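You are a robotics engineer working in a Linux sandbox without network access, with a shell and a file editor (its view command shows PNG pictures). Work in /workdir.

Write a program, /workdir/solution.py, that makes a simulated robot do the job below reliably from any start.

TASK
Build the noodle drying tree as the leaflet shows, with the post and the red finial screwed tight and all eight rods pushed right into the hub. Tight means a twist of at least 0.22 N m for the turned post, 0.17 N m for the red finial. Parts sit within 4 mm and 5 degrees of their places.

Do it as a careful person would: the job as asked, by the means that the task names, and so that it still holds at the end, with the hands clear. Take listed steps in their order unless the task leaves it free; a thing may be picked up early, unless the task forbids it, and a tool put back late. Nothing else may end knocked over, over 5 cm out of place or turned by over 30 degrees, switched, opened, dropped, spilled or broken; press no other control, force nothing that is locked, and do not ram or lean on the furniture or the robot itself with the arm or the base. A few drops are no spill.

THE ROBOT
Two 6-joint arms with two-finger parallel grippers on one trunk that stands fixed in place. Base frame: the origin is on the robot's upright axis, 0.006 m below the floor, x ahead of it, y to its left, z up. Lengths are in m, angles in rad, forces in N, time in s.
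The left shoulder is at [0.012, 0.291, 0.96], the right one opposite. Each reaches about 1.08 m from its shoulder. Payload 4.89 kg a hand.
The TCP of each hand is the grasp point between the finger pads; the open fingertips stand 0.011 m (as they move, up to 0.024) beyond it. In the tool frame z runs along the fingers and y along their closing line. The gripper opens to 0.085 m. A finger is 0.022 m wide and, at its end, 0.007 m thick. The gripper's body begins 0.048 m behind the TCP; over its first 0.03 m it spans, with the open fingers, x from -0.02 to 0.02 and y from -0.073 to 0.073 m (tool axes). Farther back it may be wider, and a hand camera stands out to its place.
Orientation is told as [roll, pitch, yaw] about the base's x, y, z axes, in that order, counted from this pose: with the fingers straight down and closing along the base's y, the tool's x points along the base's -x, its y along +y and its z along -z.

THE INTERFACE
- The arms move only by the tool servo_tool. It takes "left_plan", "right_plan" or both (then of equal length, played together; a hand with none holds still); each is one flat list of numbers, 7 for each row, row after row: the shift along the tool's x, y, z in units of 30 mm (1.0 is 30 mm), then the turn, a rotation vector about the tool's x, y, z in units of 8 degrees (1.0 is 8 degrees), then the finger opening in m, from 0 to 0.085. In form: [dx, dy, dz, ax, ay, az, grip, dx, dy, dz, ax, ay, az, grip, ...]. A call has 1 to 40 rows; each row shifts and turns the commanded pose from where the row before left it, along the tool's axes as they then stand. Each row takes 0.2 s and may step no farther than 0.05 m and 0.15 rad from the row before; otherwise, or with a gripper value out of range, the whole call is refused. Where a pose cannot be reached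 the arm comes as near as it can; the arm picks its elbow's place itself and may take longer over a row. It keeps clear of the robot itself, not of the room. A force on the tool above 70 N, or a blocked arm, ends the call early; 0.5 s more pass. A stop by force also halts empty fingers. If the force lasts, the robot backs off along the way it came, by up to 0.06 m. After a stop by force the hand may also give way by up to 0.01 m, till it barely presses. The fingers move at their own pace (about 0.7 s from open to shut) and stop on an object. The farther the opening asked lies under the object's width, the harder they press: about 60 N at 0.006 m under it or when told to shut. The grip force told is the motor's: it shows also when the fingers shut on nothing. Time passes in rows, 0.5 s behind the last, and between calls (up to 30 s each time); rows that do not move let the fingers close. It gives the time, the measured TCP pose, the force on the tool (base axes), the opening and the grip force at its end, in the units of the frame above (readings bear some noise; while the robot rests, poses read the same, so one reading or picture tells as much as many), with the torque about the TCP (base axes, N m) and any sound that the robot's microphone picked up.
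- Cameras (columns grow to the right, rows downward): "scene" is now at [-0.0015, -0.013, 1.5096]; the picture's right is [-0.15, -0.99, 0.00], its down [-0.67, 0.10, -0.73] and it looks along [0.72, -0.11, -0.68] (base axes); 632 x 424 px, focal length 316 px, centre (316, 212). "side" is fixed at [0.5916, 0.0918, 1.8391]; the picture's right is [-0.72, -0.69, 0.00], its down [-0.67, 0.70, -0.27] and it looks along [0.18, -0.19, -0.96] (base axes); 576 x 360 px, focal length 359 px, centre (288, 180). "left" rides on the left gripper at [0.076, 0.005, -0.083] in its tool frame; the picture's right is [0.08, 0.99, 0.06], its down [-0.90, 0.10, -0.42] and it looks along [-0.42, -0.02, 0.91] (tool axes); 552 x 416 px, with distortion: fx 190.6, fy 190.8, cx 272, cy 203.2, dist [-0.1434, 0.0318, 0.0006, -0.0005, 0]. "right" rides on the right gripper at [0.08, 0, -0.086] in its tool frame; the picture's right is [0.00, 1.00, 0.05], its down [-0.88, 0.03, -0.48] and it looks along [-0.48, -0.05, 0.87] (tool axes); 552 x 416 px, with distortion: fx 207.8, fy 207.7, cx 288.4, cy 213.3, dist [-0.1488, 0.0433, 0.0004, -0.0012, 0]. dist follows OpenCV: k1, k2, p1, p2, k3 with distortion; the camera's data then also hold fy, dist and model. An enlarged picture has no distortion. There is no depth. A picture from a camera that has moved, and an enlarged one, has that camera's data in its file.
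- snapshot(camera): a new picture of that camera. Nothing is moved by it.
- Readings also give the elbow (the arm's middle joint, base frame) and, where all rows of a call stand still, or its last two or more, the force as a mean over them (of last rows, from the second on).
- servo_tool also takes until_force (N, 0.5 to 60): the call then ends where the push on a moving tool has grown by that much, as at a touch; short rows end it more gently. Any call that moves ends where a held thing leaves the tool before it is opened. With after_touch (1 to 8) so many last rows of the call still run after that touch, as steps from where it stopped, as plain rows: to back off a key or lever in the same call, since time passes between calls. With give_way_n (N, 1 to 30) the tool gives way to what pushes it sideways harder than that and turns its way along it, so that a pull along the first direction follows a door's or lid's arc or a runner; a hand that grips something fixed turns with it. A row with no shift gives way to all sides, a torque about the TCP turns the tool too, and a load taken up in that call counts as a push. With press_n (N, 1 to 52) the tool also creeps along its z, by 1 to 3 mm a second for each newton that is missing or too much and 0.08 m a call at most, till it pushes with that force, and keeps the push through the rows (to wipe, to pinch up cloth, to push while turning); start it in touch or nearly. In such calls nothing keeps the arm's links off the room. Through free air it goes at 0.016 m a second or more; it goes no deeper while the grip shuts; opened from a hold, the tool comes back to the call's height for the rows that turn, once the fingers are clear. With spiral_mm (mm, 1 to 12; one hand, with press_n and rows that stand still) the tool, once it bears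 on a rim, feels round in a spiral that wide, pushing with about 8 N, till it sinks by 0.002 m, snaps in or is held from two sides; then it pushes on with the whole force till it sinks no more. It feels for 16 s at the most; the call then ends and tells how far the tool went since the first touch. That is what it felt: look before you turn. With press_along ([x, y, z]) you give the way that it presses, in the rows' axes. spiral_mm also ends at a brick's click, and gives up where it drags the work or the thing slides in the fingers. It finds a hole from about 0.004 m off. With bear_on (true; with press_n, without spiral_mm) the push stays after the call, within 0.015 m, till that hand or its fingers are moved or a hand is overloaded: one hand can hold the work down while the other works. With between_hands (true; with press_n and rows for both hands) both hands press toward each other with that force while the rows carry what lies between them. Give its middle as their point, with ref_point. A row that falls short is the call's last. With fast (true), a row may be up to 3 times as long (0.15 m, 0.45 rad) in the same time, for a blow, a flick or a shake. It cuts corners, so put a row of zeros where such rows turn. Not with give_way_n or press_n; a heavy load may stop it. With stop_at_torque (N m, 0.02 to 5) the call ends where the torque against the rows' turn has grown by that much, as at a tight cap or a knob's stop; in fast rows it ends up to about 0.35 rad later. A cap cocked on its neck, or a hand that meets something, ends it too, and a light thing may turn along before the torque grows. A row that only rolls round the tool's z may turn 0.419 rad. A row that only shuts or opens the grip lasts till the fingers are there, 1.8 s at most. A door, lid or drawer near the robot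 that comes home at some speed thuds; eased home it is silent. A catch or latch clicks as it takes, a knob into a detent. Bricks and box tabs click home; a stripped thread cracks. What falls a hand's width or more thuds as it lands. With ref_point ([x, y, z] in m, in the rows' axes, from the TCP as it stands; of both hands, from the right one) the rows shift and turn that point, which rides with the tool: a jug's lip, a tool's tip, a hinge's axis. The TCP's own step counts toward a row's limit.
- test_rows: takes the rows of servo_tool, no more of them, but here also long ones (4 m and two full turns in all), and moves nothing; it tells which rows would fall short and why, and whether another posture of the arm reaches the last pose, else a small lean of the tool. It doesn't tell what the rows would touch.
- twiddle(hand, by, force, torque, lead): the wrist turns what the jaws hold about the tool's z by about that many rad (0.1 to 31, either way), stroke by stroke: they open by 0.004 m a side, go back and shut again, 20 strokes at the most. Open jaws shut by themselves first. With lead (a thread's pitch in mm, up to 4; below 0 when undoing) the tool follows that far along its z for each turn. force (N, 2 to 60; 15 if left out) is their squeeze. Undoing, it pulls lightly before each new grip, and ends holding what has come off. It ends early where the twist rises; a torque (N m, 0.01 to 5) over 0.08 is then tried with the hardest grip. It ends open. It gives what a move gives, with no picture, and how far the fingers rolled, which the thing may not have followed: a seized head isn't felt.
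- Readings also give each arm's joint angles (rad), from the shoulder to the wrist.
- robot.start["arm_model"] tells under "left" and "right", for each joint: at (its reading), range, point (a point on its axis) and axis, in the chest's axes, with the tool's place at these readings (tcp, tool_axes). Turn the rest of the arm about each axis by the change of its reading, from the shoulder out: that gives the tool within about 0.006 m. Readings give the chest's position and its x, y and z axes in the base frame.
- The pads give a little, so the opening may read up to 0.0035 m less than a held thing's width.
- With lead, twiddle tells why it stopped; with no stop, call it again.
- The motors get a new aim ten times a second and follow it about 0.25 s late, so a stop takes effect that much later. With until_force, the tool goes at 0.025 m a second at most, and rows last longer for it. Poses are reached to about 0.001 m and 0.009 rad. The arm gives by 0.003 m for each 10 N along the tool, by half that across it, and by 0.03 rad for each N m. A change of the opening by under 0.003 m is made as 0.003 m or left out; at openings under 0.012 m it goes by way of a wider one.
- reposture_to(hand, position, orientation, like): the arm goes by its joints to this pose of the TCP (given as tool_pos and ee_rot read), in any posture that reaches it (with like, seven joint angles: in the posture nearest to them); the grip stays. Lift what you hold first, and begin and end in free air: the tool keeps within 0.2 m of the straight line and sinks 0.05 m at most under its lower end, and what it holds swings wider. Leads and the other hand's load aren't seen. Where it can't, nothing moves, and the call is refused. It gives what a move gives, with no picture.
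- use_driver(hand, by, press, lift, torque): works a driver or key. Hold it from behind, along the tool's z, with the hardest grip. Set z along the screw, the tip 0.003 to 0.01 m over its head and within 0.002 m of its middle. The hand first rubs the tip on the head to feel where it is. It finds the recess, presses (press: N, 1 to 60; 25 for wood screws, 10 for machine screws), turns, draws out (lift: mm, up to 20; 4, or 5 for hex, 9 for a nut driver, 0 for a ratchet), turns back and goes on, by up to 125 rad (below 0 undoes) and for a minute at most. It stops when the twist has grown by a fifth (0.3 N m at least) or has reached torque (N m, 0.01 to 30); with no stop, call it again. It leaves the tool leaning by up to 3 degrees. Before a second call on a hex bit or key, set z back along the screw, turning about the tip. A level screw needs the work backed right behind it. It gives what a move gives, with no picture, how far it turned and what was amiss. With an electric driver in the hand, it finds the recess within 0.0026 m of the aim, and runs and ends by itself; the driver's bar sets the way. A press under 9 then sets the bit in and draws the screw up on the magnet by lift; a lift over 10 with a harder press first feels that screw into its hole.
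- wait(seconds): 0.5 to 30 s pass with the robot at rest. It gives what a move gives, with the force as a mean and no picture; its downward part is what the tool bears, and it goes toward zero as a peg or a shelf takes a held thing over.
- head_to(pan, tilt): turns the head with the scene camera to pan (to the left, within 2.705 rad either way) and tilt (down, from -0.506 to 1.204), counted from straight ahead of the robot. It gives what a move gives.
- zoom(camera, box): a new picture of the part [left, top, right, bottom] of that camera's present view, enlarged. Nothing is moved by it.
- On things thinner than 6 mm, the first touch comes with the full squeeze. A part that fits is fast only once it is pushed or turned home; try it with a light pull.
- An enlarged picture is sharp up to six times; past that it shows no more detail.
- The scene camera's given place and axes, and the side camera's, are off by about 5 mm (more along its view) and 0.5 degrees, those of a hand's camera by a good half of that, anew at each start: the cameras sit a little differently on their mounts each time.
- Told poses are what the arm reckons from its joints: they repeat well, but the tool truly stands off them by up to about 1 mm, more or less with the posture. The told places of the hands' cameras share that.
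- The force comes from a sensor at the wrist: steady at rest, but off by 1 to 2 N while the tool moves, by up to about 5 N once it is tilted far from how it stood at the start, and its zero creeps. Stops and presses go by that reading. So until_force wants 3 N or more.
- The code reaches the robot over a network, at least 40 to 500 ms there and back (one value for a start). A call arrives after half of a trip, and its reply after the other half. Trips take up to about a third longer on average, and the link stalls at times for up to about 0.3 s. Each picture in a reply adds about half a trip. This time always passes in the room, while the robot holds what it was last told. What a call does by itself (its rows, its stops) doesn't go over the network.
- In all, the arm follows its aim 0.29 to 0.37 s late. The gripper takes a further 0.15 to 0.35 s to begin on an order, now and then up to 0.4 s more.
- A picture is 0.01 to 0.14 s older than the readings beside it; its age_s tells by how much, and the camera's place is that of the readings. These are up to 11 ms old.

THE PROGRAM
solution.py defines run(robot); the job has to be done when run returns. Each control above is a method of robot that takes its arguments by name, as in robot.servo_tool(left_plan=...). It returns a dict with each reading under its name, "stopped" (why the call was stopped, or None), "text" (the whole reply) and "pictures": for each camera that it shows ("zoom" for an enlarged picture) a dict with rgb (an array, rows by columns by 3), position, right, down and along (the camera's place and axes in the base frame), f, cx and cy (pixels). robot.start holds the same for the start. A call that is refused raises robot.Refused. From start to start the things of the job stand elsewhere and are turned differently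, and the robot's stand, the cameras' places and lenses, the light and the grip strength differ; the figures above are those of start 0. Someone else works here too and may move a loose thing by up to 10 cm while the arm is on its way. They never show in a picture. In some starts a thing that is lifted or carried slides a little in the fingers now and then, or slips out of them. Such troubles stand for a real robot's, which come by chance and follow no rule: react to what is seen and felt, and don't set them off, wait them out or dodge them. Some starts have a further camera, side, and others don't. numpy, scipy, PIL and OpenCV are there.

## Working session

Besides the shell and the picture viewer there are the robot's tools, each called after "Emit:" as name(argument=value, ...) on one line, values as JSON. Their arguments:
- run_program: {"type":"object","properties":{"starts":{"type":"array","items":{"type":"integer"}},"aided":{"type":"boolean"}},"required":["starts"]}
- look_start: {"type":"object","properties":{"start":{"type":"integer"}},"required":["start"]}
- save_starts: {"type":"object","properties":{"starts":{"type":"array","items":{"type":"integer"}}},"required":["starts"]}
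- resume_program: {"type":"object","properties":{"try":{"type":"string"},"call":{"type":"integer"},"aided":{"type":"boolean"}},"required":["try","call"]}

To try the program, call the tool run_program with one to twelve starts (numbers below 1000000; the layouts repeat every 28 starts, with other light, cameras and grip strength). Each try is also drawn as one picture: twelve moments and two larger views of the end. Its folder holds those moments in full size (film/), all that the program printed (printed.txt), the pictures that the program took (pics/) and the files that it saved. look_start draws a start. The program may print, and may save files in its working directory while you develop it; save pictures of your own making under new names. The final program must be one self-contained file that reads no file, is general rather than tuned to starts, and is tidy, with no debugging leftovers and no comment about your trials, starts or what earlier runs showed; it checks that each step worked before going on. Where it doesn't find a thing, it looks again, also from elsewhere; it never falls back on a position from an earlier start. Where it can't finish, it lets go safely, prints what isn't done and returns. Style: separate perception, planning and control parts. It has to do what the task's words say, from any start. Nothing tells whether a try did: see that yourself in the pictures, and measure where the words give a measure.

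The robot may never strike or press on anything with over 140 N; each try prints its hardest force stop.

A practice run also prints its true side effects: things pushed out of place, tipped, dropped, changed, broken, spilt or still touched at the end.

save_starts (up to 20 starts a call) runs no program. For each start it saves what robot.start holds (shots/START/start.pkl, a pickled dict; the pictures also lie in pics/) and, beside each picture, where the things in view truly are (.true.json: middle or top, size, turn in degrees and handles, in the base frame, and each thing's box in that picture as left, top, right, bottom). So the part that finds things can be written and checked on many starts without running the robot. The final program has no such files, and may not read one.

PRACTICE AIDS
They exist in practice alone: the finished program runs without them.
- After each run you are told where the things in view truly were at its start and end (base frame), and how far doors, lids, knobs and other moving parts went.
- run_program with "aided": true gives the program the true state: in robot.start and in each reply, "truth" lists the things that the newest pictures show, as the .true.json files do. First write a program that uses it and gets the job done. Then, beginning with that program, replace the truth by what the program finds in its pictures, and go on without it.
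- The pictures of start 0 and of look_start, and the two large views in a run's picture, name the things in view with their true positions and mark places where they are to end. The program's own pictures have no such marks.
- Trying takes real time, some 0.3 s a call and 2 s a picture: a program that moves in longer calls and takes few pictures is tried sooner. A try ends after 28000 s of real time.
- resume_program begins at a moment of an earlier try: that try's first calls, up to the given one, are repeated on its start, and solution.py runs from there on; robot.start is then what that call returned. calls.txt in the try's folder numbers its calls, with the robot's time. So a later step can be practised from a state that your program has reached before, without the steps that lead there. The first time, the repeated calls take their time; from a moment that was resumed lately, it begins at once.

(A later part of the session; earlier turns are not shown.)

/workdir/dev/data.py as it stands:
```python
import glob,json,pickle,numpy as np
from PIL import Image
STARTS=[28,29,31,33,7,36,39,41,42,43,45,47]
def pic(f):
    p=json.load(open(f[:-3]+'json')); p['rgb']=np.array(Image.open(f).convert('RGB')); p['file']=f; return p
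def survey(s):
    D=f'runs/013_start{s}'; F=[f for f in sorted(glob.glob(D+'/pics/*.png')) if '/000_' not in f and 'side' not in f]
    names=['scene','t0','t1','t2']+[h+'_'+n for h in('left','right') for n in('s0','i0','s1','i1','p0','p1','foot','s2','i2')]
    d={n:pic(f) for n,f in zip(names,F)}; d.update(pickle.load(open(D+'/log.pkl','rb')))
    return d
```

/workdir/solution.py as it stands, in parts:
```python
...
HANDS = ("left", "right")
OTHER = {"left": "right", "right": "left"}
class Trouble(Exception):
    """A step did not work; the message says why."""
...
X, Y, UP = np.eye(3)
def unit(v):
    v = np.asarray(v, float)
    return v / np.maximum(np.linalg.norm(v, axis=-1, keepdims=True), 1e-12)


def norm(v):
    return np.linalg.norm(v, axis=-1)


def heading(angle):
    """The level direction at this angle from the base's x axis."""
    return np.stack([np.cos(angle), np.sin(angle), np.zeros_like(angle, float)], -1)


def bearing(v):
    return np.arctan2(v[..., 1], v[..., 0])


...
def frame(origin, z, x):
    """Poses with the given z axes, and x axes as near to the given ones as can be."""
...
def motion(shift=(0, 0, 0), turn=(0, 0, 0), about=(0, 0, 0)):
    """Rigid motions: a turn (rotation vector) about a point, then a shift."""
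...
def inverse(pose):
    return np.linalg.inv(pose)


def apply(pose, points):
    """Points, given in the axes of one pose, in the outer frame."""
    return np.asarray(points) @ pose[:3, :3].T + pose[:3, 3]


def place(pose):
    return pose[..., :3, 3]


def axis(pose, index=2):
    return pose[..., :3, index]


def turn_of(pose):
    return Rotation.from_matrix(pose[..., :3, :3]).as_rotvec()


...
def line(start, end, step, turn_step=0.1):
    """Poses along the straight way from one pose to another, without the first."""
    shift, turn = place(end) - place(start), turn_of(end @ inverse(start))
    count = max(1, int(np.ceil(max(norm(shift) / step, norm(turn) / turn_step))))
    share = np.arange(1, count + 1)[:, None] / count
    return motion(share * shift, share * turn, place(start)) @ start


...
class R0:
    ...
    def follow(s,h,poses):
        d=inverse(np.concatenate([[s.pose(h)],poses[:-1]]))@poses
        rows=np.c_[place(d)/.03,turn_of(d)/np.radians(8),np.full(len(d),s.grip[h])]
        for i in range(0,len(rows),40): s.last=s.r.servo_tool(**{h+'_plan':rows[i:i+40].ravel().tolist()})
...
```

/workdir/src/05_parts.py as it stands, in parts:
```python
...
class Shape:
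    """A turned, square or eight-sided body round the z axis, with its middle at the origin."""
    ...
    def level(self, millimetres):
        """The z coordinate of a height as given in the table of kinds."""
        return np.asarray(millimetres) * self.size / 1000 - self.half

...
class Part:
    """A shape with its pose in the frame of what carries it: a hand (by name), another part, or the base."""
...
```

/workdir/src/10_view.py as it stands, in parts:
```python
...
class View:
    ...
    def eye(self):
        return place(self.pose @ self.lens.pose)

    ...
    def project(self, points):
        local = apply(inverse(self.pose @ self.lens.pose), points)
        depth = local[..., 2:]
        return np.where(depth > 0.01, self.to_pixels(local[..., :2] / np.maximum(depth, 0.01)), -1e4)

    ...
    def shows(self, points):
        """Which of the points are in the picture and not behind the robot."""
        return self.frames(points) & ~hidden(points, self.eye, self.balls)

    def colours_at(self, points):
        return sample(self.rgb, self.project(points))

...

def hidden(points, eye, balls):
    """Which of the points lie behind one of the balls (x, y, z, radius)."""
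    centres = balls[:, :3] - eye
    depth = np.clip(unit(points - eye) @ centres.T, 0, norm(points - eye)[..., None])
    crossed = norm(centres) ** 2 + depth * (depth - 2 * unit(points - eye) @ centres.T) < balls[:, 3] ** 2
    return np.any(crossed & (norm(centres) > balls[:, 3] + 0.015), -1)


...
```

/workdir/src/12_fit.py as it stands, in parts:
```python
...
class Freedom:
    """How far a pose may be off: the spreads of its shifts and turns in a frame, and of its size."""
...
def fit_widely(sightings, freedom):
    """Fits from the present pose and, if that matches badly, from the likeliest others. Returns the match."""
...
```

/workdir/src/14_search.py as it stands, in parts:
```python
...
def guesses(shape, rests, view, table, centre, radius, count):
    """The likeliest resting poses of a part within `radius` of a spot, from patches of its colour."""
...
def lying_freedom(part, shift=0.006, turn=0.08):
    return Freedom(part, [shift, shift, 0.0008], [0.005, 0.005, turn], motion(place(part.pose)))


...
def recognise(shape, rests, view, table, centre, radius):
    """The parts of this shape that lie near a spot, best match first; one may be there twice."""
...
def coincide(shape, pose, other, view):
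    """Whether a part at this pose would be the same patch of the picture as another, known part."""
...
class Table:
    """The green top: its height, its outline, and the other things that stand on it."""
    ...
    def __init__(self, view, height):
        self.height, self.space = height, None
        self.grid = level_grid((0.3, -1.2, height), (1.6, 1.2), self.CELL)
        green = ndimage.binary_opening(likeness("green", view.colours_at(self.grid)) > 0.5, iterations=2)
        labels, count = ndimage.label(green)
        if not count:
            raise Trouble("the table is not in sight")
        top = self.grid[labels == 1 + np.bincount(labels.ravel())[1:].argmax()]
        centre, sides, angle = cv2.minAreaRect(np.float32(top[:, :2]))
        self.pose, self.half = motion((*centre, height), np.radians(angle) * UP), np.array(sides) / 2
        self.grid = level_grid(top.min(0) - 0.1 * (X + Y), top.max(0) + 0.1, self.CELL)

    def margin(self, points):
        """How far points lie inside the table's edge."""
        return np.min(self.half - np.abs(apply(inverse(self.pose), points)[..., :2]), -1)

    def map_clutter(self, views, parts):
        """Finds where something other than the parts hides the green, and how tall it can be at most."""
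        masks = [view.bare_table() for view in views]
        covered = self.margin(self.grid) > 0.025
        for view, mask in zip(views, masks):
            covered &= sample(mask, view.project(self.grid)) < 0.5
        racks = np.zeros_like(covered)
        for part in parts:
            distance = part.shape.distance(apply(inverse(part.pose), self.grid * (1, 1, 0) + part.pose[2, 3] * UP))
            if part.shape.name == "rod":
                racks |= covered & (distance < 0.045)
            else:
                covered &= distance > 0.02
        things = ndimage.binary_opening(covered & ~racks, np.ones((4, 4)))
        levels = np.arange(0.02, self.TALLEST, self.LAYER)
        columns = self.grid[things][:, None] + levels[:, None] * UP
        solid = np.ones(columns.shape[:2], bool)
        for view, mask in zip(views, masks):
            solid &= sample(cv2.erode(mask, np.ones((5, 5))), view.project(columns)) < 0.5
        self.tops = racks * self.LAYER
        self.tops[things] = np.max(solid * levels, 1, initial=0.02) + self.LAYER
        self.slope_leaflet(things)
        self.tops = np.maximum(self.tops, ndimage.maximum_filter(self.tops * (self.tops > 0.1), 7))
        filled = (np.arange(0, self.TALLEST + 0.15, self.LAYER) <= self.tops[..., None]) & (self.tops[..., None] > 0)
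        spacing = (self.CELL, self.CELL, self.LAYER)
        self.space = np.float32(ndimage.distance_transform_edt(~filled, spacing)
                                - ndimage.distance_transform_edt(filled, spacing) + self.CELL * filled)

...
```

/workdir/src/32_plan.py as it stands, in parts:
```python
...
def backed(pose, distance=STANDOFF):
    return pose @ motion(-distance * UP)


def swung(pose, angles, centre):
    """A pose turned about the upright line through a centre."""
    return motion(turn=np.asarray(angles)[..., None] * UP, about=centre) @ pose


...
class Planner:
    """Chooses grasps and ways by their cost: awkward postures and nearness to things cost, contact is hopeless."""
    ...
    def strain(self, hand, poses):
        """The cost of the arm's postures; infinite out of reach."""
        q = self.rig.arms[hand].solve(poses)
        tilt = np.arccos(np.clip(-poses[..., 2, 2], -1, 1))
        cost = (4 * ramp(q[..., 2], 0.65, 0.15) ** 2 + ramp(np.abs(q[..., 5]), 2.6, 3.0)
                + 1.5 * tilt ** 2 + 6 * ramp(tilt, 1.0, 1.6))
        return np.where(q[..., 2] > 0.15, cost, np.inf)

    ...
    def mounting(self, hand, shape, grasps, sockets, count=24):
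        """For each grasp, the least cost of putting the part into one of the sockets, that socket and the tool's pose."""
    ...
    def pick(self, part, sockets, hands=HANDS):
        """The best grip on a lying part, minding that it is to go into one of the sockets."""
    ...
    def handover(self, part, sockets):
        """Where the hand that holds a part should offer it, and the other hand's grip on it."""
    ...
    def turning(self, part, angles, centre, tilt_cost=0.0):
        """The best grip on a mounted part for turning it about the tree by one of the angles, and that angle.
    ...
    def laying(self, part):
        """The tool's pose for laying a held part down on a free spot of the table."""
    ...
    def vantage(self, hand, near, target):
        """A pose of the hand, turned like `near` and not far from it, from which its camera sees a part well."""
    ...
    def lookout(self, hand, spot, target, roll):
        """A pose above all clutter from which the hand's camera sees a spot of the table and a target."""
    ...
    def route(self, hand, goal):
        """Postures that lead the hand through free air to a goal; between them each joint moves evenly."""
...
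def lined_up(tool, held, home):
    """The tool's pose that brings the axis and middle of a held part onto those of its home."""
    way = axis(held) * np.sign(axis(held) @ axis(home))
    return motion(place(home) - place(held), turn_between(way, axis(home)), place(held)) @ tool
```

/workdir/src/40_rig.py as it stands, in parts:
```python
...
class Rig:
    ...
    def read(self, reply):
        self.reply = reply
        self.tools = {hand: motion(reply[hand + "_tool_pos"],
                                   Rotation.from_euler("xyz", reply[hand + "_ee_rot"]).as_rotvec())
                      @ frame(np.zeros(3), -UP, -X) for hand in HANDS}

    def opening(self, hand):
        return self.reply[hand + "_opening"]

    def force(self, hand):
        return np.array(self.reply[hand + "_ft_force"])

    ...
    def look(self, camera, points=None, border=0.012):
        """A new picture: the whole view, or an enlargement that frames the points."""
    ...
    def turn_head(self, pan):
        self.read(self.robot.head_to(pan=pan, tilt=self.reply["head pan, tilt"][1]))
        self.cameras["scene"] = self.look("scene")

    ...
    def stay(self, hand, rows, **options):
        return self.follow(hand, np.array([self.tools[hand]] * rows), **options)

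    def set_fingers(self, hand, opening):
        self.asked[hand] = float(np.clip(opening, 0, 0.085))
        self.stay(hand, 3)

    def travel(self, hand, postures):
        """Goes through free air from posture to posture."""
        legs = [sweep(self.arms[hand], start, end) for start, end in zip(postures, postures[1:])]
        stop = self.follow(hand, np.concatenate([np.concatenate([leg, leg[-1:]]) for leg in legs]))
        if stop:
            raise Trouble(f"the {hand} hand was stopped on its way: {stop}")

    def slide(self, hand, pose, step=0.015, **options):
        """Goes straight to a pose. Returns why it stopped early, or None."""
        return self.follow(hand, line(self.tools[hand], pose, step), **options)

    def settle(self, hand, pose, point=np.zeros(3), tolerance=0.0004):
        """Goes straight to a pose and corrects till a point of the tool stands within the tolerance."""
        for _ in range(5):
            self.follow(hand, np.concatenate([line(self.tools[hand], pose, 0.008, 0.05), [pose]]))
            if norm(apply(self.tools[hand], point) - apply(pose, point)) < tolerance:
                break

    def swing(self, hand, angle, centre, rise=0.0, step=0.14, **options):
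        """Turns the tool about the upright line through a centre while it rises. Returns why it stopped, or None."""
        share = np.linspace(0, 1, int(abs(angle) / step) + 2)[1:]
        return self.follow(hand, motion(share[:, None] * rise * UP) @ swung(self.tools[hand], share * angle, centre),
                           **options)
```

View /workdir/tmp/a.png

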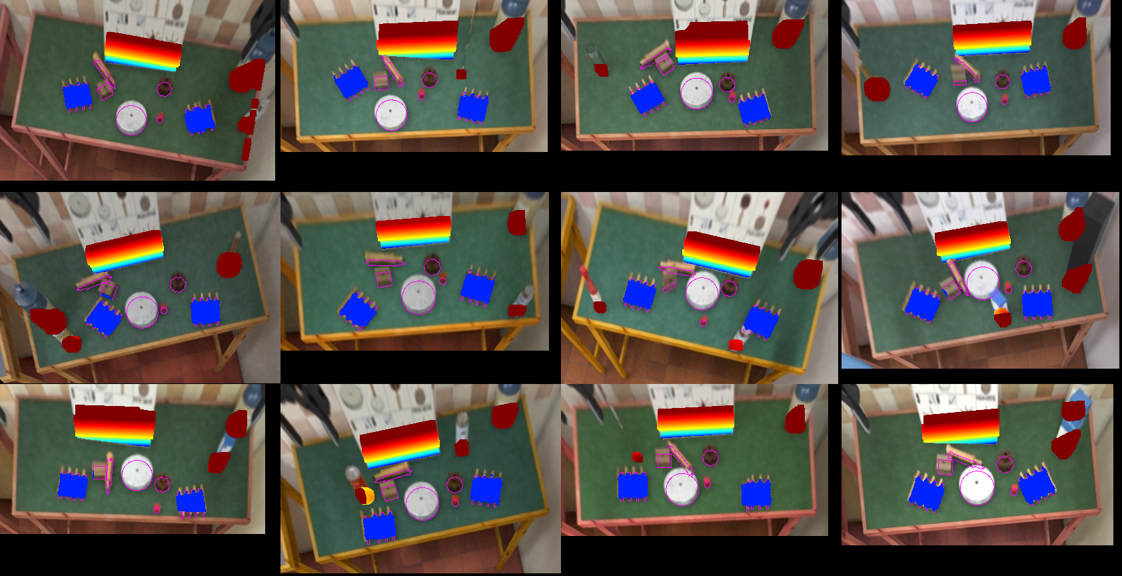

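```bash
cd /workdir && python3 - <<'E'
s=open('src/14_search.py').read()
s=s.replace('''        solid = np.ones(columns.shape[:2], bool)
''','''        solid, witnesses = np.ones(columns.shape[:2], bool), 0
''').replace('''view.project(columns)) < 0.5
''','''view.project(columns)) < 0.5
            behind = view.eye + (columns - view.eye) * (self.height - view.eye[2]) / (columns - view.eye)[..., 2:]
            witnesses += view.shows(columns) & (self.margin(behind) > 0.02)
        solid &= (witnesses >= 2) | np.logical_and.accumulate(solid, 1)
''')
s=s.replace('''        self.height, self.space = height, None
''','''        self.space = self.tops = None
        self.measure(view, height)

    def measure(self, view, height):
        self.height = height
''')
open('src/14_search.py','w').write(s)
E
cat > src/50_bench.py <<'E'
# ======================================================================================
# The job
# ======================================================================================

class Bench:
    """What is known of the work, and the looking that keeps it true."""

    USUAL_TABLE_HEIGHT = 0.75  # a first guess only; the survey measures it

    def __init__(self, rig):
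        self.rig, self.parts, self.foot = rig, [], None
        self.table = Table(rig.cameras["scene"], self.USUAL_TABLE_HEIGHT)
        self.planner = Planner(rig, self.table, self.parts)

    def named(self, name):
        return [part for part in self.parts if part.shape.name == name]

    def mounted(self):
        return [part for part in self.parts if isinstance(part.carrier, Part)]

    def where(self, part):
        return part.where(self.rig.tools)

    def go(self, hand, pose):
        self.rig.travel(hand, self.planner.route(hand, pose))

    def go_home(self, *hands):
        for hand in hands:
            if norm(place(self.rig.tools[hand]) - place(self.rig.homes[hand])) > 0.03:
                self.go(hand, self.rig.homes[hand])

    def look_at(self, camera, *parts, border=0.012):
        points = [apply(self.where(part), part.shape.mesh).reshape(-1, 3) for part in parts]
        return self.rig.look(camera, np.concatenate(points), border)

    def survey(self):
        """Calibrates the cameras, finds all parts and maps what else stands on the table."""
        self.parts.clear()
        self.go_home(*HANDS)
        self.foot = self.spot_foot()
        overviews = self.calibrate()
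        self.parts.append(self.foot)
        size = self.foot.shape.size
        self.table.measure(overviews[-1], self.foot.pose[2, 3] - self.foot.shape.half)
        for name, count in (("post", 1), ("hub", 1), ("finial", 1), ("rod", 8)):
            shape = Shape(name, size)
            for part, _ in itertools.islice(self.search(shape, shape.kind.rests[:1], self.viewpoints()), count):
                self.parts.append(part)
            while len(self.named(name)) < count:
                self.parts.append(Part(shape, self.foot.pose))
                self.find_again(self.parts[-1])
        block, post = Shape("block", size), self.named("post")[0]
        for part, _ in itertools.islice(self.search(block, block.kind.rests, ["scene"], place(post.pose), 0.25), 1):
            self.parts.append(part)
        self.table.map_clutter(overviews, self.parts)
        note("survey", size, self.table.height, [(p.shape.name, place(p.pose)) for p in self.parts[:4]], len(self.parts))  #DBG

    def spot_foot(self):
        """Finds the foot while neither its size nor the table's height is known well."""
        for pan in (None, 0.0, 0.4, -0.4):
            if pan is not None:
                self.rig.turn_head(pan)
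            overview, shape = self.rig.look("scene"), Shape("foot", 1.0)
            self.table.measure(overview, self.table.height)
            for pose in guesses(shape, shape.kind.rests, overview, self.table, place(self.table.pose), 0.8, 3):
                foot = Part(shape, pose)
                view = self.look_at("scene", foot, border=0.04)
                if fit([(foot, view)], [Freedom(foot, [0.02, 0.02, 0], 0, pose, 0.05)], 0.016)[0] > 0.55:
                    return foot
        raise Trouble("the foot was not found")

    def lookouts(self):
        """Brings each hand in turn to three places over the table; yields the hand and the place's number."""
        foot = place(self.foot.pose)
        ahead = unit(foot * (1, 1, 0))
        for hand, aside in zip(HANDS, (np.cross(UP, ahead), np.cross(ahead, UP))):
            stations = ((0.3 * aside, 0.0), (0.15 * aside + 0.15 * ahead, 2.5), (0 * aside, -1.5))
            for number, (offset, roll) in enumerate(stations):
                self.go(hand, self.planner.lookout(hand, foot + offset, foot, roll))
                yield hand, number
            self.go_home(hand)

    def viewpoints(self):
        """Yields cameras that overlook the table: the scene camera first, then the hands' from several places."""
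        self.go_home(*HANDS)
        yield "scene"
        for hand, _ in self.lookouts():
            yield hand

    def calibrate(self):
        """Fits the cameras' mounts and the foot's place and size to pictures of the foot and the finger pads.

        Returns the overviews of the table that were taken on the way.
        """
        rig, foot = self.rig, self.foot
        rig.asked = dict.fromkeys(HANDS, 0.085)
        sightings, pads, overviews, freedoms = [], [], [], []
        for hand, number in self.lookouts():
            view = self.look_at(hand, foot, border=0.02)
            sightings.append((foot, view))
            freedoms.append(Freedom(view, 0.0005, 0.0005, view.pose))
            if number == 0:
                balance_white(view, foot)
                pads += [(Part(Pads, np.eye(4), hand), rig.look(hand, apply(rig.tools[hand], (0, y, -0.005)), 0.02))
                         for y in (-0.044, 0.044)]
            overviews.append(rig.look(hand))
        sightings.append((foot, self.look_at("scene", foot, border=0.03)))
        balance_white(sightings[-1][1], foot)
        freedoms += [Freedom(foot, 0.02, 0, foot.pose, 0.05), Freedom(rig.lenses["scene"], [0.003, 0.003, 0.009], 0.006)]
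        freedoms += [Freedom(rig.lenses[hand], [0.002, 0.002, 0.005], 0.003) for hand in HANDS]
        fit(sightings, freedoms, 0.025)
        matches = fit(sightings + pads, freedoms, 0.004)
        note("calibration", np.array(matches))  #DBG
        if np.sort(matches)[1] < 0.55:
            raise Trouble("the pictures of the foot do not agree")
        self.foot = Part(Shape("foot", norm(axis(foot.pose))), motion(place(foot.pose)))
        return overviews + [rig.look("scene")]

    def search(self, shape, rests, cameras, centre=None, radius=0.8):
        """Yields lying parts of this shape that are not known yet, each with the picture that shows it."""
        def known(pose, view):
            return any(coincide(shape, pose, other, view) for other in self.parts if not other.lost)

        centre = place(self.table.pose) if centre is None else centre
        for camera in cameras:
            overview = self.rig.look(camera)
            poses = (pose for pose in guesses(shape, rests, overview, self.table, centre, radius, 60)
                     if not known(pose, overview))
            for pose in itertools.islice(poses, 14 if shape.name == "rod" else 3 + len(rests)):
                view = self.look_at(camera, Part(shape, pose), border=0.06)
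                for part in recognise(shape, rests, view, self.table, place(pose), 0.05):
                    if not known(part.pose, view):
                        yield part, view

    def find_again(self, part):
        """Looks for a part that is not where it was, and fixes its pose from two sides."""
        part.lost = True
        for found, first in self.search(part.shape, part.shape.kind.rests, self.viewpoints()):
            spot = place(found.pose)
            hand = HANDS[int(spot[1] < 0)]
            if first.lens is self.rig.lenses["scene"]:
                self.go(hand, self.planner.lookout(hand, spot + np.sign(spot[1]) * 0.15 * Y, spot, 0.0))
                second = self.look_at(hand, found, border=0.04)
                self.go_home(hand)
            else:
                second = self.look_at("scene", found, border=0.04)
            freedom = Freedom(found, [0.002, 0.002, 0.02], [0.1, 0.1, 0.03], frame(spot, spot - first.eye, X))
            match = fit_widely([(found, first), (found, second)], freedom)
            note("found again?", part.shape.name, place(found.pose), axis(found.pose), match)  #DBG
            if match > 0.65:
                part.pose, part.lost = found.pose, False
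                return
        raise Trouble(f"the {part.shape.name} was not found")

    def watch_lying(self, hand, part):
        """Measures a part on the table, and its neighbours, with a hand's camera."""
        view, before = self.rig.look(hand), part.pose
        match = fit_widely([(part, view)], lying_freedom(part))
        note("lying", part.shape.name, match, (place(part.pose) - place(before)) * 1000)  #DBG
        if match < 0.55:
            part.lost = True
            raise Trouble(f"the {part.shape.name} is not where it was")

    def held_freedom(self, part):
        """A held part can slide along the pads and pivot between them."""
        return Freedom(part, [0.006, 0.0005, 0.004], [0.012, 0.12, 0.012], motion(0.012 * UP))

    def watch_held(self, part):
        """Measures how a part sits in the hand."""
        hand, before = part.carrier, part.pose
        match = fit_widely([(part, self.look_at(hand, part, border=0.02))], self.held_freedom(part))
        note("held", part.shape.name, match, (place(part.pose) - place(before)) * 1000, turn_of(part.pose @ inverse(before)))  #DBG
        if match < 0.45:
            part.pose = before
            raise Trouble(f"the {part.shape.name} is not seen in the {hand} hand")

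    def tree_freedoms(self, shift, spin):
        """The tree can slide on the table, and the hub can spin on the post."""
        freedoms = [Freedom(self.foot, [shift, shift, 0.001], 0, self.foot.pose)]
        return freedoms + [Freedom(part, 0, [0, 0, spin]) for part in self.mounted() if part.shape.name == "hub"]

    def watch_tree(self, hand):
        """Measures the tree, as far as it is built, with a hand's camera."""
        trunk = [self.foot] + [part for part in self.mounted() if part.shape.name in ("post", "hub")]
        view, before = self.look_at(hand, *trunk), self.foot.pose
        matches = fit([(part, view) for part in trunk], self.tree_freedoms(0.004, 0.15), 0.01)
        note("tree", np.array(matches), (place(self.foot.pose) - place(before)) * 1000)  #DBG
        if max(matches) < 0.5:
            self.foot.pose = before
            raise Trouble("the tree is not where it was")

    def watch_joint(self, part, socket):
        """Measures a held part against the part that it is about to go into."""
        hand, before = part.carrier, (self.where(part), self.where(socket.base))
        home = self.where(socket.base) @ socket.pose
        mouth = apply(home, (socket.depth - part.shape.half) * UP)
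        wide = self.look_at(hand, part, socket.base)
        close = self.rig.look(hand, [mouth, mouth + 0.04 * axis(home)], max(1.3 * part.shape.radius, 0.03))
        sightings = [(seen, view) for seen in (part, socket.base) for view in (wide, close)]
        matches = fit(sightings, [self.held_freedom(part)] + self.tree_freedoms(0.0007, 0.02), 0.003)
        note("joint", np.array(matches), *[(place(self.where(p)) - place(b)) * 1000 for p, b in zip((part, socket.base), before)])  #DBG
        return matches[0]

    def gap(self, part, home, views):
        """Measures how far a mounted part stands out of its home."""
        tilt = 0.04 if part.shape.name == "rod" else 0.005
        freedom = Freedom(part, [0.0003, 0.0003, 0.005], [tilt, tilt, 0], home @ motion(-part.shape.half * UP))
        match = fit_widely([(part, view) for view in views], freedom)
        gap = (place(part.pose) - place(home)) @ axis(home)
        note("gap", part.shape.name, match, gap * 1000, axis(self.where(part))[2])  #DBG
        return gap if match > 0.4 else None


E
cat > src/52_skills.py <<'E'
class Hands:
    """Taking, passing, joining and turning parts. Each of these checks itself and raises Trouble if it fails."""

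    def __init__(self, bench):
        self.bench, self.rig, self.planner = bench, bench.rig, bench.planner

    def reach_for(self, part, grip):
        """Brings the open fingers round a part, after a last look at it from close by."""
        bench, rig, hand = self.bench, self.rig, grip.hand
        planned = bench.where(part) @ grip.pose
        rig.asked[hand] = min(grip.width + 0.035, 0.085)
        bench.go(hand, backed(planned, STANDOFF if np.isfinite(self.planner.strain(hand, backed(planned))) else 0.035))
        if part.carrier is None:
            bench.watch_lying(hand, part)
        elif part.carrier in HANDS:
            if fit_widely([(part, bench.look_at(hand, part))], Freedom(part, 0.003, 0.03)) < 0.45:
                raise Trouble(f"the {hand} hand does not see the {part.shape.name} that it is offered")
        else:
            bench.watch_tree(hand)
        pose = bench.where(part) @ grip.pose
        if norm(place(pose) - place(planned)) > 0.007:
            raise Trouble(f"the {part.shape.name} has moved")
        rig.asked[hand] = grip.width + PLAY
        rig.settle(hand, backed(pose, 0.03), tolerance=0.0007)
        stop = rig.slide(hand, pose, 0.004, until_force=7)
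        note("reach", hand, (place(pose) - place(planned)) * 1000, (place(inverse(pose) @ rig.tools[hand])) * 1000, stop)  #DBG
        if stop and norm(place(rig.tools[hand]) - place(pose)) > 0.003:
            rig.slide(hand, backed(pose, 0.035))
            raise Trouble(f"the fingers met something beside the {part.shape.name}")

    def close_on(self, part, grip, squeeze=0.008):
        self.rig.set_fingers(grip.hand, grip.width - squeeze)
        note("closed", self.rig.opening(grip.hand) - grip.width, self.rig.reply[grip.hand + "_finger_force"], self.rig.force(grip.hand))  #DBG
        if not -0.0045 < self.rig.opening(grip.hand) - grip.width < 0.004:
            self.let_go(grip.hand, grip.width)
            raise Trouble(f"the {grip.hand} hand did not get hold of the {part.shape.name}")

    def let_go(self, hand, width=None):
        self.rig.set_fingers(hand, (width or self.rig.opening(hand)) + PLAY)
        self.rig.slide(hand, backed(self.rig.tools[hand], 0.04))

    def take(self, part, grip):
        """Takes a part from the table or from the other hand."""
        rig, giver = self.rig, part.carrier
        note("take", part.shape.name, grip.hand, "cost", grip.cost, "at", place(grip.pose), axis(grip.pose), "tool", axis(self.bench.where(part) @ grip.pose))  #DBG
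        self.reach_for(part, grip)
        self.close_on(part, grip)
        part.pose, part.carrier = inverse(grip.pose), grip.hand
        if giver:
            self.let_go(giver)
        else:
            lifted = motion(0.03 * UP) @ backed(rig.tools[grip.hand], 0.003)
            rig.follow(grip.hand, np.concatenate([line(rig.tools[grip.hand], lifted, 0.01), [backed(lifted, 0.02)]]))
        self.bench.watch_held(part)

    def plan_mounting(self, part, sockets):
        """For a part as it now sits in the hand: the cost of mounting it, the socket and the tool's pose there."""
        held = Grasps(inverse(part.pose)[None], np.array([self.rig.opening(part.carrier)]), np.zeros(1))
        costs, indices, poses = self.planner.mounting(part.carrier, part.shape, held, sockets, 72)
        note("mounting cost", costs[0], axis(poses[0]))  #DBG
        return costs[0], sockets[indices[0]], poses[0]

    def fetch(self, part, sockets):
        """Gets a part into a hand that can mount it. Returns the socket and the tool's pose there."""
        if part.carrier is None:
            grip = self.planner.pick(part, sockets)
            if grip.cost > HOPELESS + HANDOVER_COST + 10:
                raise Trouble(f"no hand can get at the {part.shape.name}")
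            self.bench.go_home(OTHER[grip.hand])
            self.take(part, grip)
        for patience in (2, 4, 8, 12):
            cost, socket, pose = self.plan_mounting(part, sockets)
            if cost < HANDOVER_COST + patience:
                self.bench.go_home(OTHER[part.carrier])
                return socket, pose
            offer, grip = self.planner.handover(part, sockets)
            self.bench.go_home(grip.hand)
            self.bench.go(part.carrier, offer)
            self.bench.watch_held(part)
            self.take(part, grip)
        raise Trouble(f"no hand can bring the {part.shape.name} to its place")

    def present(self, part, sockets):
        """Brings a part just before a socket, in line with it. Returns the socket and the tool's pose when home."""
        bench, rig = self.bench, self.rig
        socket, pose = self.fetch(part, sockets)
        hand = part.carrier

        def aim(gap):
            return lined_up(pose, pose @ part.pose, bench.where(socket.base) @ socket.pose @ motion(gap * UP))

        landmark = socket.base if socket.base.shape.name == "hub" else bench.foot
        bench.go(hand, self.planner.vantage(hand, aim(socket.depth + 0.025), landmark))
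        bench.watch_tree(hand)
        for _ in range(3):
            bench.watch_held(part)
            bench.go(hand, aim(socket.depth + 0.014))
            if bench.watch_joint(part, socket) > 0.7:
                break
        mouth = apply(bench.where(socket.base) @ socket.pose, -part.shape.half * UP)
        rig.settle(hand, aim(socket.depth + 0.003), apply(inverse(aim(0)), mouth))
        return socket, aim(0)

    def push(self, hand, home, way, force):
        """Pushes toward the tool's home pose till something resists. Returns how far short of it the tool stops."""
        rig = self.rig
        way_left = (place(home) - place(rig.tools[hand])) @ way
        stop = rig.slide(hand, motion((way_left + 0.004) * way) @ rig.tools[hand], 0.0012, until_force=force)
        note("push", apply(inverse(frame(place(home), -way, UP + .1 * X)), place(rig.tools[hand])) * 1000, rig.force(hand), stop and stop[:70])  #DBG
        return (place(home) - place(rig.tools[hand])) @ way

    def attach(self, part, socket, gap=0.0):
        """Notes that a held part now sits in a socket, and lets go of it."""
        hand, held = part.carrier, inverse(self.bench.where(socket.base)) @ self.bench.where(part)
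        part.pose = frame(apply(socket.pose, gap * UP), axis(socket.pose), axis(held, 0))
        part.carrier = socket.base
        self.let_go(hand)

    def plug_in(self, part, sockets):
        """Slides a part all the way into one of the sockets. Returns that socket."""
        socket, home = self.present(part, sockets)
        hand, way = part.carrier, -axis(self.bench.where(socket.base) @ socket.pose)
        short = self.push(hand, home, way, 4)
        if 0.0015 < short < socket.depth - 0.004:
            short = self.push(hand, home, way, 7)
        if short > 0.003:
            self.rig.slide(hand, motion((short - socket.depth - 0.015) * way) @ self.rig.tools[hand], 0.004)
            raise Trouble(f"the {part.shape.name} did not go in")
        self.attach(part, socket)
        return socket

    def start_thread(self, part, socket):
        """Sets a threaded part on, gives it a first turn and tries it with a light pull."""
        rig = self.rig
        socket, home = self.present(part, [socket])
        hand = part.carrier
        hanging = rig.force(hand)[2]
        short = self.push(hand, home, -UP, 5)
        press = dict(press_n=6, press_along=(-rig.tools[hand][2, :3]).tolist())
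        if short > socket.depth - 0.002:
            rig.stay(hand, 3, spiral_mm=3, **press)
            note("spiral", rig.reply["text"][:300])  #DBG
        stop = rig.swing(hand, -FIRST_STROKE, place(self.bench.where(part)), step=0.06, stop_at_torque=0.25, **press)
        short = (place(rig.tools[hand]) - place(home))[2]
        note("first stroke", short * 1000, rig.force(hand), stop)  #DBG
        seated = rig.tools[hand]
        rig.follow(hand, motion(np.r_[1:6, 5, 5][:, None] * 0.001 * UP) @ seated)
        note("pull", (place(rig.tools[hand]) - place(seated)) * 1000, rig.force(hand), hanging)  #DBG
        if rig.force(hand)[2] > hanging - 3.5:
            rig.slide(hand, motion(0.02 * UP) @ seated)
            raise Trouble(f"the thread of the {part.shape.name} did not catch")
        rig.slide(hand, motion(-0.003 * UP) @ rig.tools[hand])
        self.attach(part, socket, short)

    def screw_down(self, part, socket):
        """Turns a started part, stroke by stroke, till it is tight."""
        bench, rig = self.bench, self.rig
        grip, stroke = self.planner.turning(part, (-3.0, -2.2, -1.5, -0.9), place(bench.foot.pose), tilt_cost=8)
        note("screw", grip.hand, grip.cost, stroke)  #DBG
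        if grip.cost > HOPELESS + 10:
            raise Trouble(f"no hand can turn the {part.shape.name}")
        hand = grip.hand
        bench.go_home(OTHER[hand])
        self.reach_for(part, grip)
        start, centre, tight = bench.where(part) @ grip.pose, place(bench.foot.pose), False
        for _ in range(int(80 / -stroke)):
            rig.settle(hand, start, tolerance=0.0006)
            slack = rig.twist(hand, centre)
            self.close_on(part, grip, squeeze=0.003)
            stop = rig.swing(hand, stroke, centre, PITCH * stroke / (2 * np.pi), stop_at_torque=0.12)
            turned = turn_of(rig.tools[hand] @ inverse(start))[2]
            note("stroke", turned, rig.twist(hand, centre) - slack, rig.force(hand), stop and stop[:80])  #DBG
            tight = stop and self.tighten(part, grip, slack)
            sunk = min(-PITCH * turned / (2 * np.pi), part.pose[2, 3] - socket.pose[2, 3])
            part.pose, start = motion(-sunk * UP) @ part.pose, motion(-sunk * UP) @ start
            if tight:
                break
            rig.set_fingers(hand, grip.width + PLAY)
            rig.swing(hand, -turned, centre)
        self.let_go(hand, grip.width)
        if not tight:
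            raise Trouble(f"the {part.shape.name} does not get tight")

    def tighten(self, part, grip, slack):
        """Turns on in small steps with a hard grip. Returns whether the twist rose well past tight."""
        rig, centre = self.rig, place(self.bench.foot.pose)
        self.close_on(part, grip)
        for _ in range(20):
            rig.stay(grip.hand, 2)
            twist = rig.twist(grip.hand, centre) - slack
            note("  twist", twist, turn_of(rig.tools[grip.hand] @ inverse(self.bench.where(part) @ grip.pose))[2])  #DBG
            if twist > 1.6 * THREADS[part.shape.name]:
                return True
            rig.swing(grip.hand, -0.012, centre)
        return False

    def turn_hub(self, rod, grip, angle):
        """Swings the hub round by one of its rods, and then pushes that rod home."""
        bench, rig = self.bench, self.rig
        bench.go_home(OTHER[grip.hand])
        self.reach_for(rod, grip)
        self.close_on(rod, grip)
        if angle:
            start = rig.tools[grip.hand]
            rig.swing(grip.hand, angle, place(bench.foot.pose), step=0.05)
            rod.carrier.pose = swung(rod.carrier.pose, turn_of(rig.tools[grip.hand] @ inverse(start))[2], np.zeros(3))
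            note("hub turned", angle, rig.force(grip.hand))  #DBG
        inward = unit((place(bench.foot.pose) - place(bench.where(rod))) * (1, 1, 0))
        self.push(grip.hand, motion(0.02 * inward) @ rig.tools[grip.hand], inward, 4)
        self.let_go(grip.hand)

    def lay_down(self, part):
        """Lays a held part on a free spot of the table."""
        hand, pose = part.carrier, self.planner.laying(part)
        self.bench.go(hand, motion(0.03 * UP) @ pose)
        self.rig.slide(hand, motion(-0.01 * UP) @ pose, 0.002, until_force=4)
        part.pose, part.carrier = self.bench.where(part), None
        self.let_go(hand)


E
cat > src/60_job.py <<'E'
class Job:
    """The leaflet's steps, in their order. A step that fails is tried again from what is then seen."""

    TRIES = 8

    def __init__(self, robot):
        self.rig = Rig(robot)
        self.bench = Bench(self.rig)
        self.hands, self.planner = Hands(self.bench), self.bench.planner

    def steps(self):
        yield "finding the parts", self.bench.survey
        yield "screwing the post into the foot", self.fit_post
        yield "putting the hub on the post", self.fit_hub
        yield "screwing the finial on", self.fit_finial
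        for number in range(1, 9):
            yield f"pushing rod {number} in", partial(self.fit_rods, number)
        yield "checking the rods", self.check_rods

    def part(self, name):
        return self.bench.named(name)[0]

    def socket_for(self, name, base, level, own_level, depth):
        """A socket where a level of the part meets a level of its base; all in mm of the table of kinds."""
        shape, base = self.part(name).shape, self.part(base)
        return Socket(base, motion((base.shape.level(level) - shape.level(own_level)) * UP), depth * shape.size / 1000)

    def holes(self):
        hub, rod = self.part("hub"), self.part("rod").shape
        return [Socket(hub, frame((0.0185 * rod.size + rod.half) * out + hub.shape.level(13) * UP, out, UP),
                       hub.shape.radius - 0.0185 * rod.size) for out in heading(np.arange(8) * np.pi / 4)]

    def filled(self):
        """The rods in the hub, by the numbers of their holes."""
        return {round(bearing(place(part.pose)) / (np.pi / 4)) % 8: part
                for part in self.bench.mounted() if part.shape.name == "rod"}

    def screw_on(self, part, socket):
        if part.carrier is not socket.base:
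            self.hands.start_thread(part, socket)
        self.hands.screw_down(part, socket)

    def fit_post(self):
        self.screw_on(self.part("post"), self.socket_for("post", "foot", 30, 12, 12))

    def fit_hub(self):
        self.hands.plug_in(self.part("hub"), [self.socket_for("hub", "post", 166.8, 0, 55.2)])

    def fit_finial(self):
        self.screw_on(self.part("finial"), self.socket_for("finial", "hub", 44, 0, 11.2))

    def fit_rods(self, count):
        """Adds rods, each next to those before, till the hub has so many."""
        while len(self.filled()) < count:
            filled = self.filled()
            holes = [hole for k, hole in enumerate(self.holes())
                     if k not in filled and (not filled or (k + 1) % 8 in filled or (k - 1) % 8 in filled)]
            held = [rod for rod in self.bench.named("rod") if rod.carrier in HANDS]
            rod = held[0] if held else self.choose_rod(holes)
            hole = self.hands.plug_in(rod, holes)
            hand = min(HANDS, key=lambda hand: norm(place(self.rig.tools[hand]) - place(self.bench.where(rod))))
            self.bench.gap(rod, hole.pose, [self.rig.look(hand)])

    def choose_rod(self, holes):
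        """The rod that is easiest to bring to one of the holes; turns the hub first if that helps much."""
        lying = [rod for rod in self.bench.named("rod") if rod.carrier is None]
        nearest = {min(lying, key=lambda rod: norm(place(rod.pose) - arm.base)) for arm in self.rig.arms.values()}
        costs = {rod: self.planner.pick(rod, holes).cost for rod in lying if rod in nearest}
        if min(costs.values()) > 8:
            costs = {rod: self.planner.pick(rod, holes).cost for rod in lying}
        rod = min(costs, key=costs.get)
        note("rod costs", np.array(list(costs.values())))  #DBG
        if costs[rod] > 6 and self.filled():
            self.bring_holes_round(rod, holes, costs[rod] - 3)
        return rod

    def bring_holes_round(self, rod, holes, worth):
        """Turns the hub, if that lowers the cost of fitting the rod to less than `worth`."""
        hub, costs = self.part("hub"), {}
        pose = hub.pose
        for angle in np.radians([45, -45, 90, -90, 135, -135]):
            hub.pose = swung(pose, angle, np.zeros(3))
            costs[angle] = self.planner.pick(rod, holes).cost
        hub.pose = pose
        angles = sorted((angle for angle in costs if costs[angle] < worth), key=costs.get)
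        note("turn costs", np.array(list(costs.values())))  #DBG
        if angles:
            handle, grip, angle = min(((handle, *self.planner.turning(handle, angles, place(self.bench.foot.pose)))
                                       for handle in self.filled().values()), key=lambda plan: plan[1].cost)
            note("turn", angle, grip.hand, grip.cost)  #DBG
            if grip.cost < HOPELESS:
                self.hands.turn_hub(handle, grip, angle)

    def check_rods(self):
        self.bench.go_home(*HANDS)
        views = [self.bench.look_at("scene", *self.bench.mounted())]
        for number, rod in self.filled().items():
            self.bench.gap(rod, self.holes()[number].pose, views)

    def take_stock(self):
        """After a mishap: notes what the hands have lost, and finds what is missing."""
        for part in self.bench.parts:
            if part.carrier in HANDS and self.rig.opening(part.carrier) < self.rig.asked[part.carrier] + 0.002:
                part.pose, part.carrier, part.lost = self.bench.where(part), None, True
        for part in self.bench.parts:
            if part.lost:
                self.bench.find_again(part)

    def persist(self, step):
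        for tries_left in reversed(range(self.TRIES)):
            try:
                self.take_stock()
                return step()
            except Trouble as trouble:
                note("TROUBLE", trouble)  #DBG
                if not tries_left:
                    raise

    def withdraw(self):
        """Lays down what the hands still hold and takes them out of the way."""
        for part in self.bench.parts:
            if part.carrier in HANDS:
                self.hands.lay_down(part)
        self.bench.go_home(*HANDS)


def run(robot):
    job = Job(robot)
    steps = list(job.steps())
    for index, (title, step) in enumerate(steps):
        note("=====", title, job.rig.reply["clock"])  #DBG
        try:
            job.persist(step)
        except Trouble as trouble:
            print(f"Stopped because {trouble}. Not done: {', '.join(title for title, _ in steps[index:])}.")
            break
    else:
        print("The noodle drying tree is built.")
    job.withdraw()
E
python3 - <<'E'
s=open('/workdir/src/10_view.py').read()
s=s.replace('''def hidden(''','''def balance_white(view, foot):
    """Takes the marble foot in a picture as that camera's white."""
    white = np.median(view.colours_at(apply(foot.pose, 0.5 * foot.shape.mesh[-2:-1]))[0], 0) * view.lens.white
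    view.lens.white = white / white.mean()


def hidden(''')
open('/workdir/src/10_view.py','w').write(s)
E
cat > dev/hook.py <<'E'


# ---- development recorder ----
import pickle, time, traceback
_calls = []
def note(*items):
    def f(x):
        if isinstance(x, np.ndarray): return np.array2string(x, precision=3 if np.abs(x).max() < 1.3 else 1, suppress_small=True, max_line_width=300)
        if isinstance(x, (float, np.floating)): return "%.4g" % x
        if isinstance(x, (list, tuple)): return "(" + " ".join(map(f, x)) + ")"
        return str(x)
    _log.append("[%d] " % len(_calls) + " ".join(map(f, items)))
    if _echo: print(_log[-1])
_log, _echo = [], False
class _Recorder:
    def __init__(s, robot): s.robot, s.start, s.Refused = robot, robot.start, robot.Refused
    def __getattr__(s, name):
        def call(**kw):
            r = getattr(s.robot, name)(**kw)
            keep = dict(r); keep["pictures"] = {c: {**p, "rgb": cv2.imencode(".png", p["rgb"])[1]} for c, p in (r.get("pictures") or {}).items()}
            _calls.append((name, kw, keep))
            if "out of reach" in r.get("text", ""): note("OUT OF REACH")
            return r
        return call
_run = run
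def run(robot):
    t0 = time.process_time()
    try: _run(_Recorder(robot))
    except Exception: note("CRASH", traceback.format_exc()[-700:])
    finally:
        pickle.dump((dict(robot.start), _calls), open("record.pkl", "wb"))
        open("log.txt", "w").write("\n".join(_log) + "\n")
        for l in [l for l in _log if "TROUBLE" in l or "CRASH" in l][:6]: print(l if "CRASH" in l else l[:150])
        print("calls", len(_calls), "cpu", round(time.process_time() - t0))
E
cat > build.sh <<'E'
# ./build.sh -> dev build with recorder;  ./build.sh final -> clean file
cd /workdir
if [ "$1" = final ]; then cat src/*.py | grep -v '#DBG$' > solution.py; else cat src/*.py dev/hook.py > solution.py; fi
python3 -m py_compile solution.py && wc -l solution.py
E
chmod +x build.sh; ./build.sh
cat >> dev/env.py <<'E'
_r=run; exec(open('/workdir/dev/hook.py').read()); run=_r
E
python3 dev/det.py >/dev/null
cat > dev/plan1.py <<'E'
from env import *
class FR: pass
def world(s):
    d=survey(s); tb,parts,sz,st=pickle.load(open(f'tmp/world{s}.pkl','rb')); r=FR()
    r.start={**st,'pictures':{c:pic(f'runs/013_start{s}/pics/000_{c}.png') for c in('scene',)+HANDS}}
    j=Job(r); j.bench.table.__dict__.update(tb); sh={n:Shape(n,sz) for n in KINDS}
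    j.bench.parts+=[Part(sh[n],p) for n,p in parts]; j.bench.foot=j.part('foot'); j.rig.tools=dict(j.rig.homes); return j
tilt=lambda T:int(np.degrees(np.arccos(min(1,-T[2,2]))))
for s in map(int,sys.argv[1:]) if sys.argv[1:] else STARTS:
    j=world(s); P=j.planner; t0=time.time(); out=[]
    for n,so in(('post',j.socket_for("post", "foot", 30, 12, 12)),('hub',j.socket_for("hub", "post", 166.8, 0, 55.2)),('finial',j.socket_for("finial", "hub", 44, 0, 11.2)),('rod',None)):
        p=j.part(n); S=[so] if so else j.holes(); g=P.pick(p,S)
        if g.hand is None: out.append(n+' NONE')
        else:
            out.append(f'| {n} {g.hand[0]} {g.cost:.1f} t{tilt(p.pose@g.pose)} z{(place(g.pose)[2]+p.shape.half)*1000:.0f}')
            for k in range(4):
                p.pose,p.carrier=inverse(g.pose),g.hand; j.rig.reply[g.hand+'_opening']=g.width
                c,_,T=j.hands.plan_mounting(p,S)
                if c<HANDOVER_COST+2: out.append(f'mount {c:.1f} t{tilt(T)}'); break
                try: o,g=P.handover(p,S); out.append(f'HO {g.cost:.1f}')
                except Trouble as e: out.append('noHO'); break
        if so: p.pose,p.carrier=so.pose,so.base
        if n in THREADS:
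            g,a=P.turning(p,(-3.,-2.2,-1.5,-.9),place(j.bench.foot.pose),8); out.append(f'scr {g.hand and g.hand[0]} {g.cost:.1f} {a} t{g.hand and tilt(j.bench.where(p)@g.pose)}')
    print(s,*out,round(time.time()-t0))
E
python3 dev/plan1.py 2>&1 | tail -14
```

```text
1755 solution.py
28 | post l 11.4 t38 z136 mount 5.4 t59 scr r 0.0 -3.0 t0 | hub r 3.0 t7 z49 mount 1.0 t7 | finial r 1.4 t0 z30 mount 0.7 t0 scr r 0.0 -3.0 t0 | rod r 4.0 t20 z79 mount 0.1 t0 5
29 | post l 12.4 t14 z89 HO 4.9 mount 3.2 t37 scr l 0.0 -3.0 t0 | hub r 3.2 t14 z52 mount 1.1 t14 | finial r 1.5 t14 z30 mount 0.8 t14 scr l 0.0 -3.0 t0 | rod l 0.4 t7 z81 mount -0.2 t7 4
31 | post l 5.0 t53 z142 mount 3.3 t37 scr l 0.5 -3.0 t0 | hub r 2.5 t14 z50 mount 1.1 t14 | finial r 1.6 t14 z30 mount 0.9 t14 scr l 1.7 -3.0 t0 | rod l 0.4 t7 z82 mount -0.2 t7 3
33 | post r 13.8 t36 z11 HO 4.9 mount 2.3 t37 scr l 0.0 -3.0 t0 | hub r 3.3 t14 z51 mount 1.1 t14 | finial r 1.7 t14 z30 mount 0.9 t14 scr l 0.0 -3.0 t0 | rod l 0.7 t14 z97 mount -0.2 t15 5
7 | post l 12.1 t0 z105 HO 5.5 mount 3.8 t22 scr l 0.0 -3.0 t0 | hub r 3.0 t14 z50 mount 1.6 t14 | finial r 1.9 t22 z30 mount 1.0 t22 scr l 0.0 -3.0 t0 | rod l 0.5 t7 z82 mount -0.2 t7 7
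36 | post l 15.8 t30 z59 HO 4.4 mount 2.8 t29 scr l 3.0 -1.5 t7 hub NONE | finial r 2.3 t22 z31 mount 1.3 t22 scr l 3.6 -1.5 t14 | rod l 0.5 t0 z89 mount -0.1 t0 5
39 | post r 16.5 t35 z56 HO 13.7 mount 10.3 t59 scr r 2.4 -3.0 t0 | hub r 3.3 t14 z53 mount 1.2 t14 | finial r 1.7 t15 z26 mount 0.9 t14 scr r 3.2 -1.5 t7 | rod r 1.1 t16 z103 mount -0.1 t7 5
41 | post l 4.9 t45 z79 mount 2.7 t44 scr l 0.1 -3.0 t0 | hub l 3.3 t14 z51 mount 1.1 t14 | finial l 0.9 t7 z26 mount 0.7 t7 scr l 0.1 -3.0 t0 | rod l 0.4 t7 z90 mount -0.2 t7 3
42 | post r 6.7 t53 z186 mount 4.1 t37 scr r 0.1 -3.0 t0 | hub r 2.5 t7 z50 mount 1.1 t7 | finial r 1.5 t7 z30 mount 0.8 t7 scr r 0.7 -3.0 t0 | rod r 0.5 t7 z79 mount -0.2 t7 6
43 | post l 4.7 t38 z90 mount 3.4 t52 scr l 0.0 -3.0 t0 | hub l 3.8 t29 z52 mount 1.3 t29 | finial l 1.5 t14 z26 mount 0.8 t14 scr l 0.0 -3.0 t0 | rod l 0.4 t7 z86 mount -0.3 t7 3
45 | post l 7.7 t36 z68 mount 4.8 t59 scr l 0.0 -3.0 t0 | hub l 3.7 t22 z53 mount 1.3 t22 | finial l 2.1 t22 z30 mount 1.2 t22 scr l 0.0 -3.0 t0 | rod l 1.7 t24 z87 mount 0.0 t0 5
47 | post l 5.6 t40 z83 mount 3.3 t52 scr l 0.0 -3.0 t0 | hub r 3.5 t22 z54 mount 1.2 t22 | finial l 0.9 t14 z27 mount 0.7 t14 scr l 0.1 -3.0 t0 | rod r 0.0 t0 z91 mount -0.2 t4 4
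```

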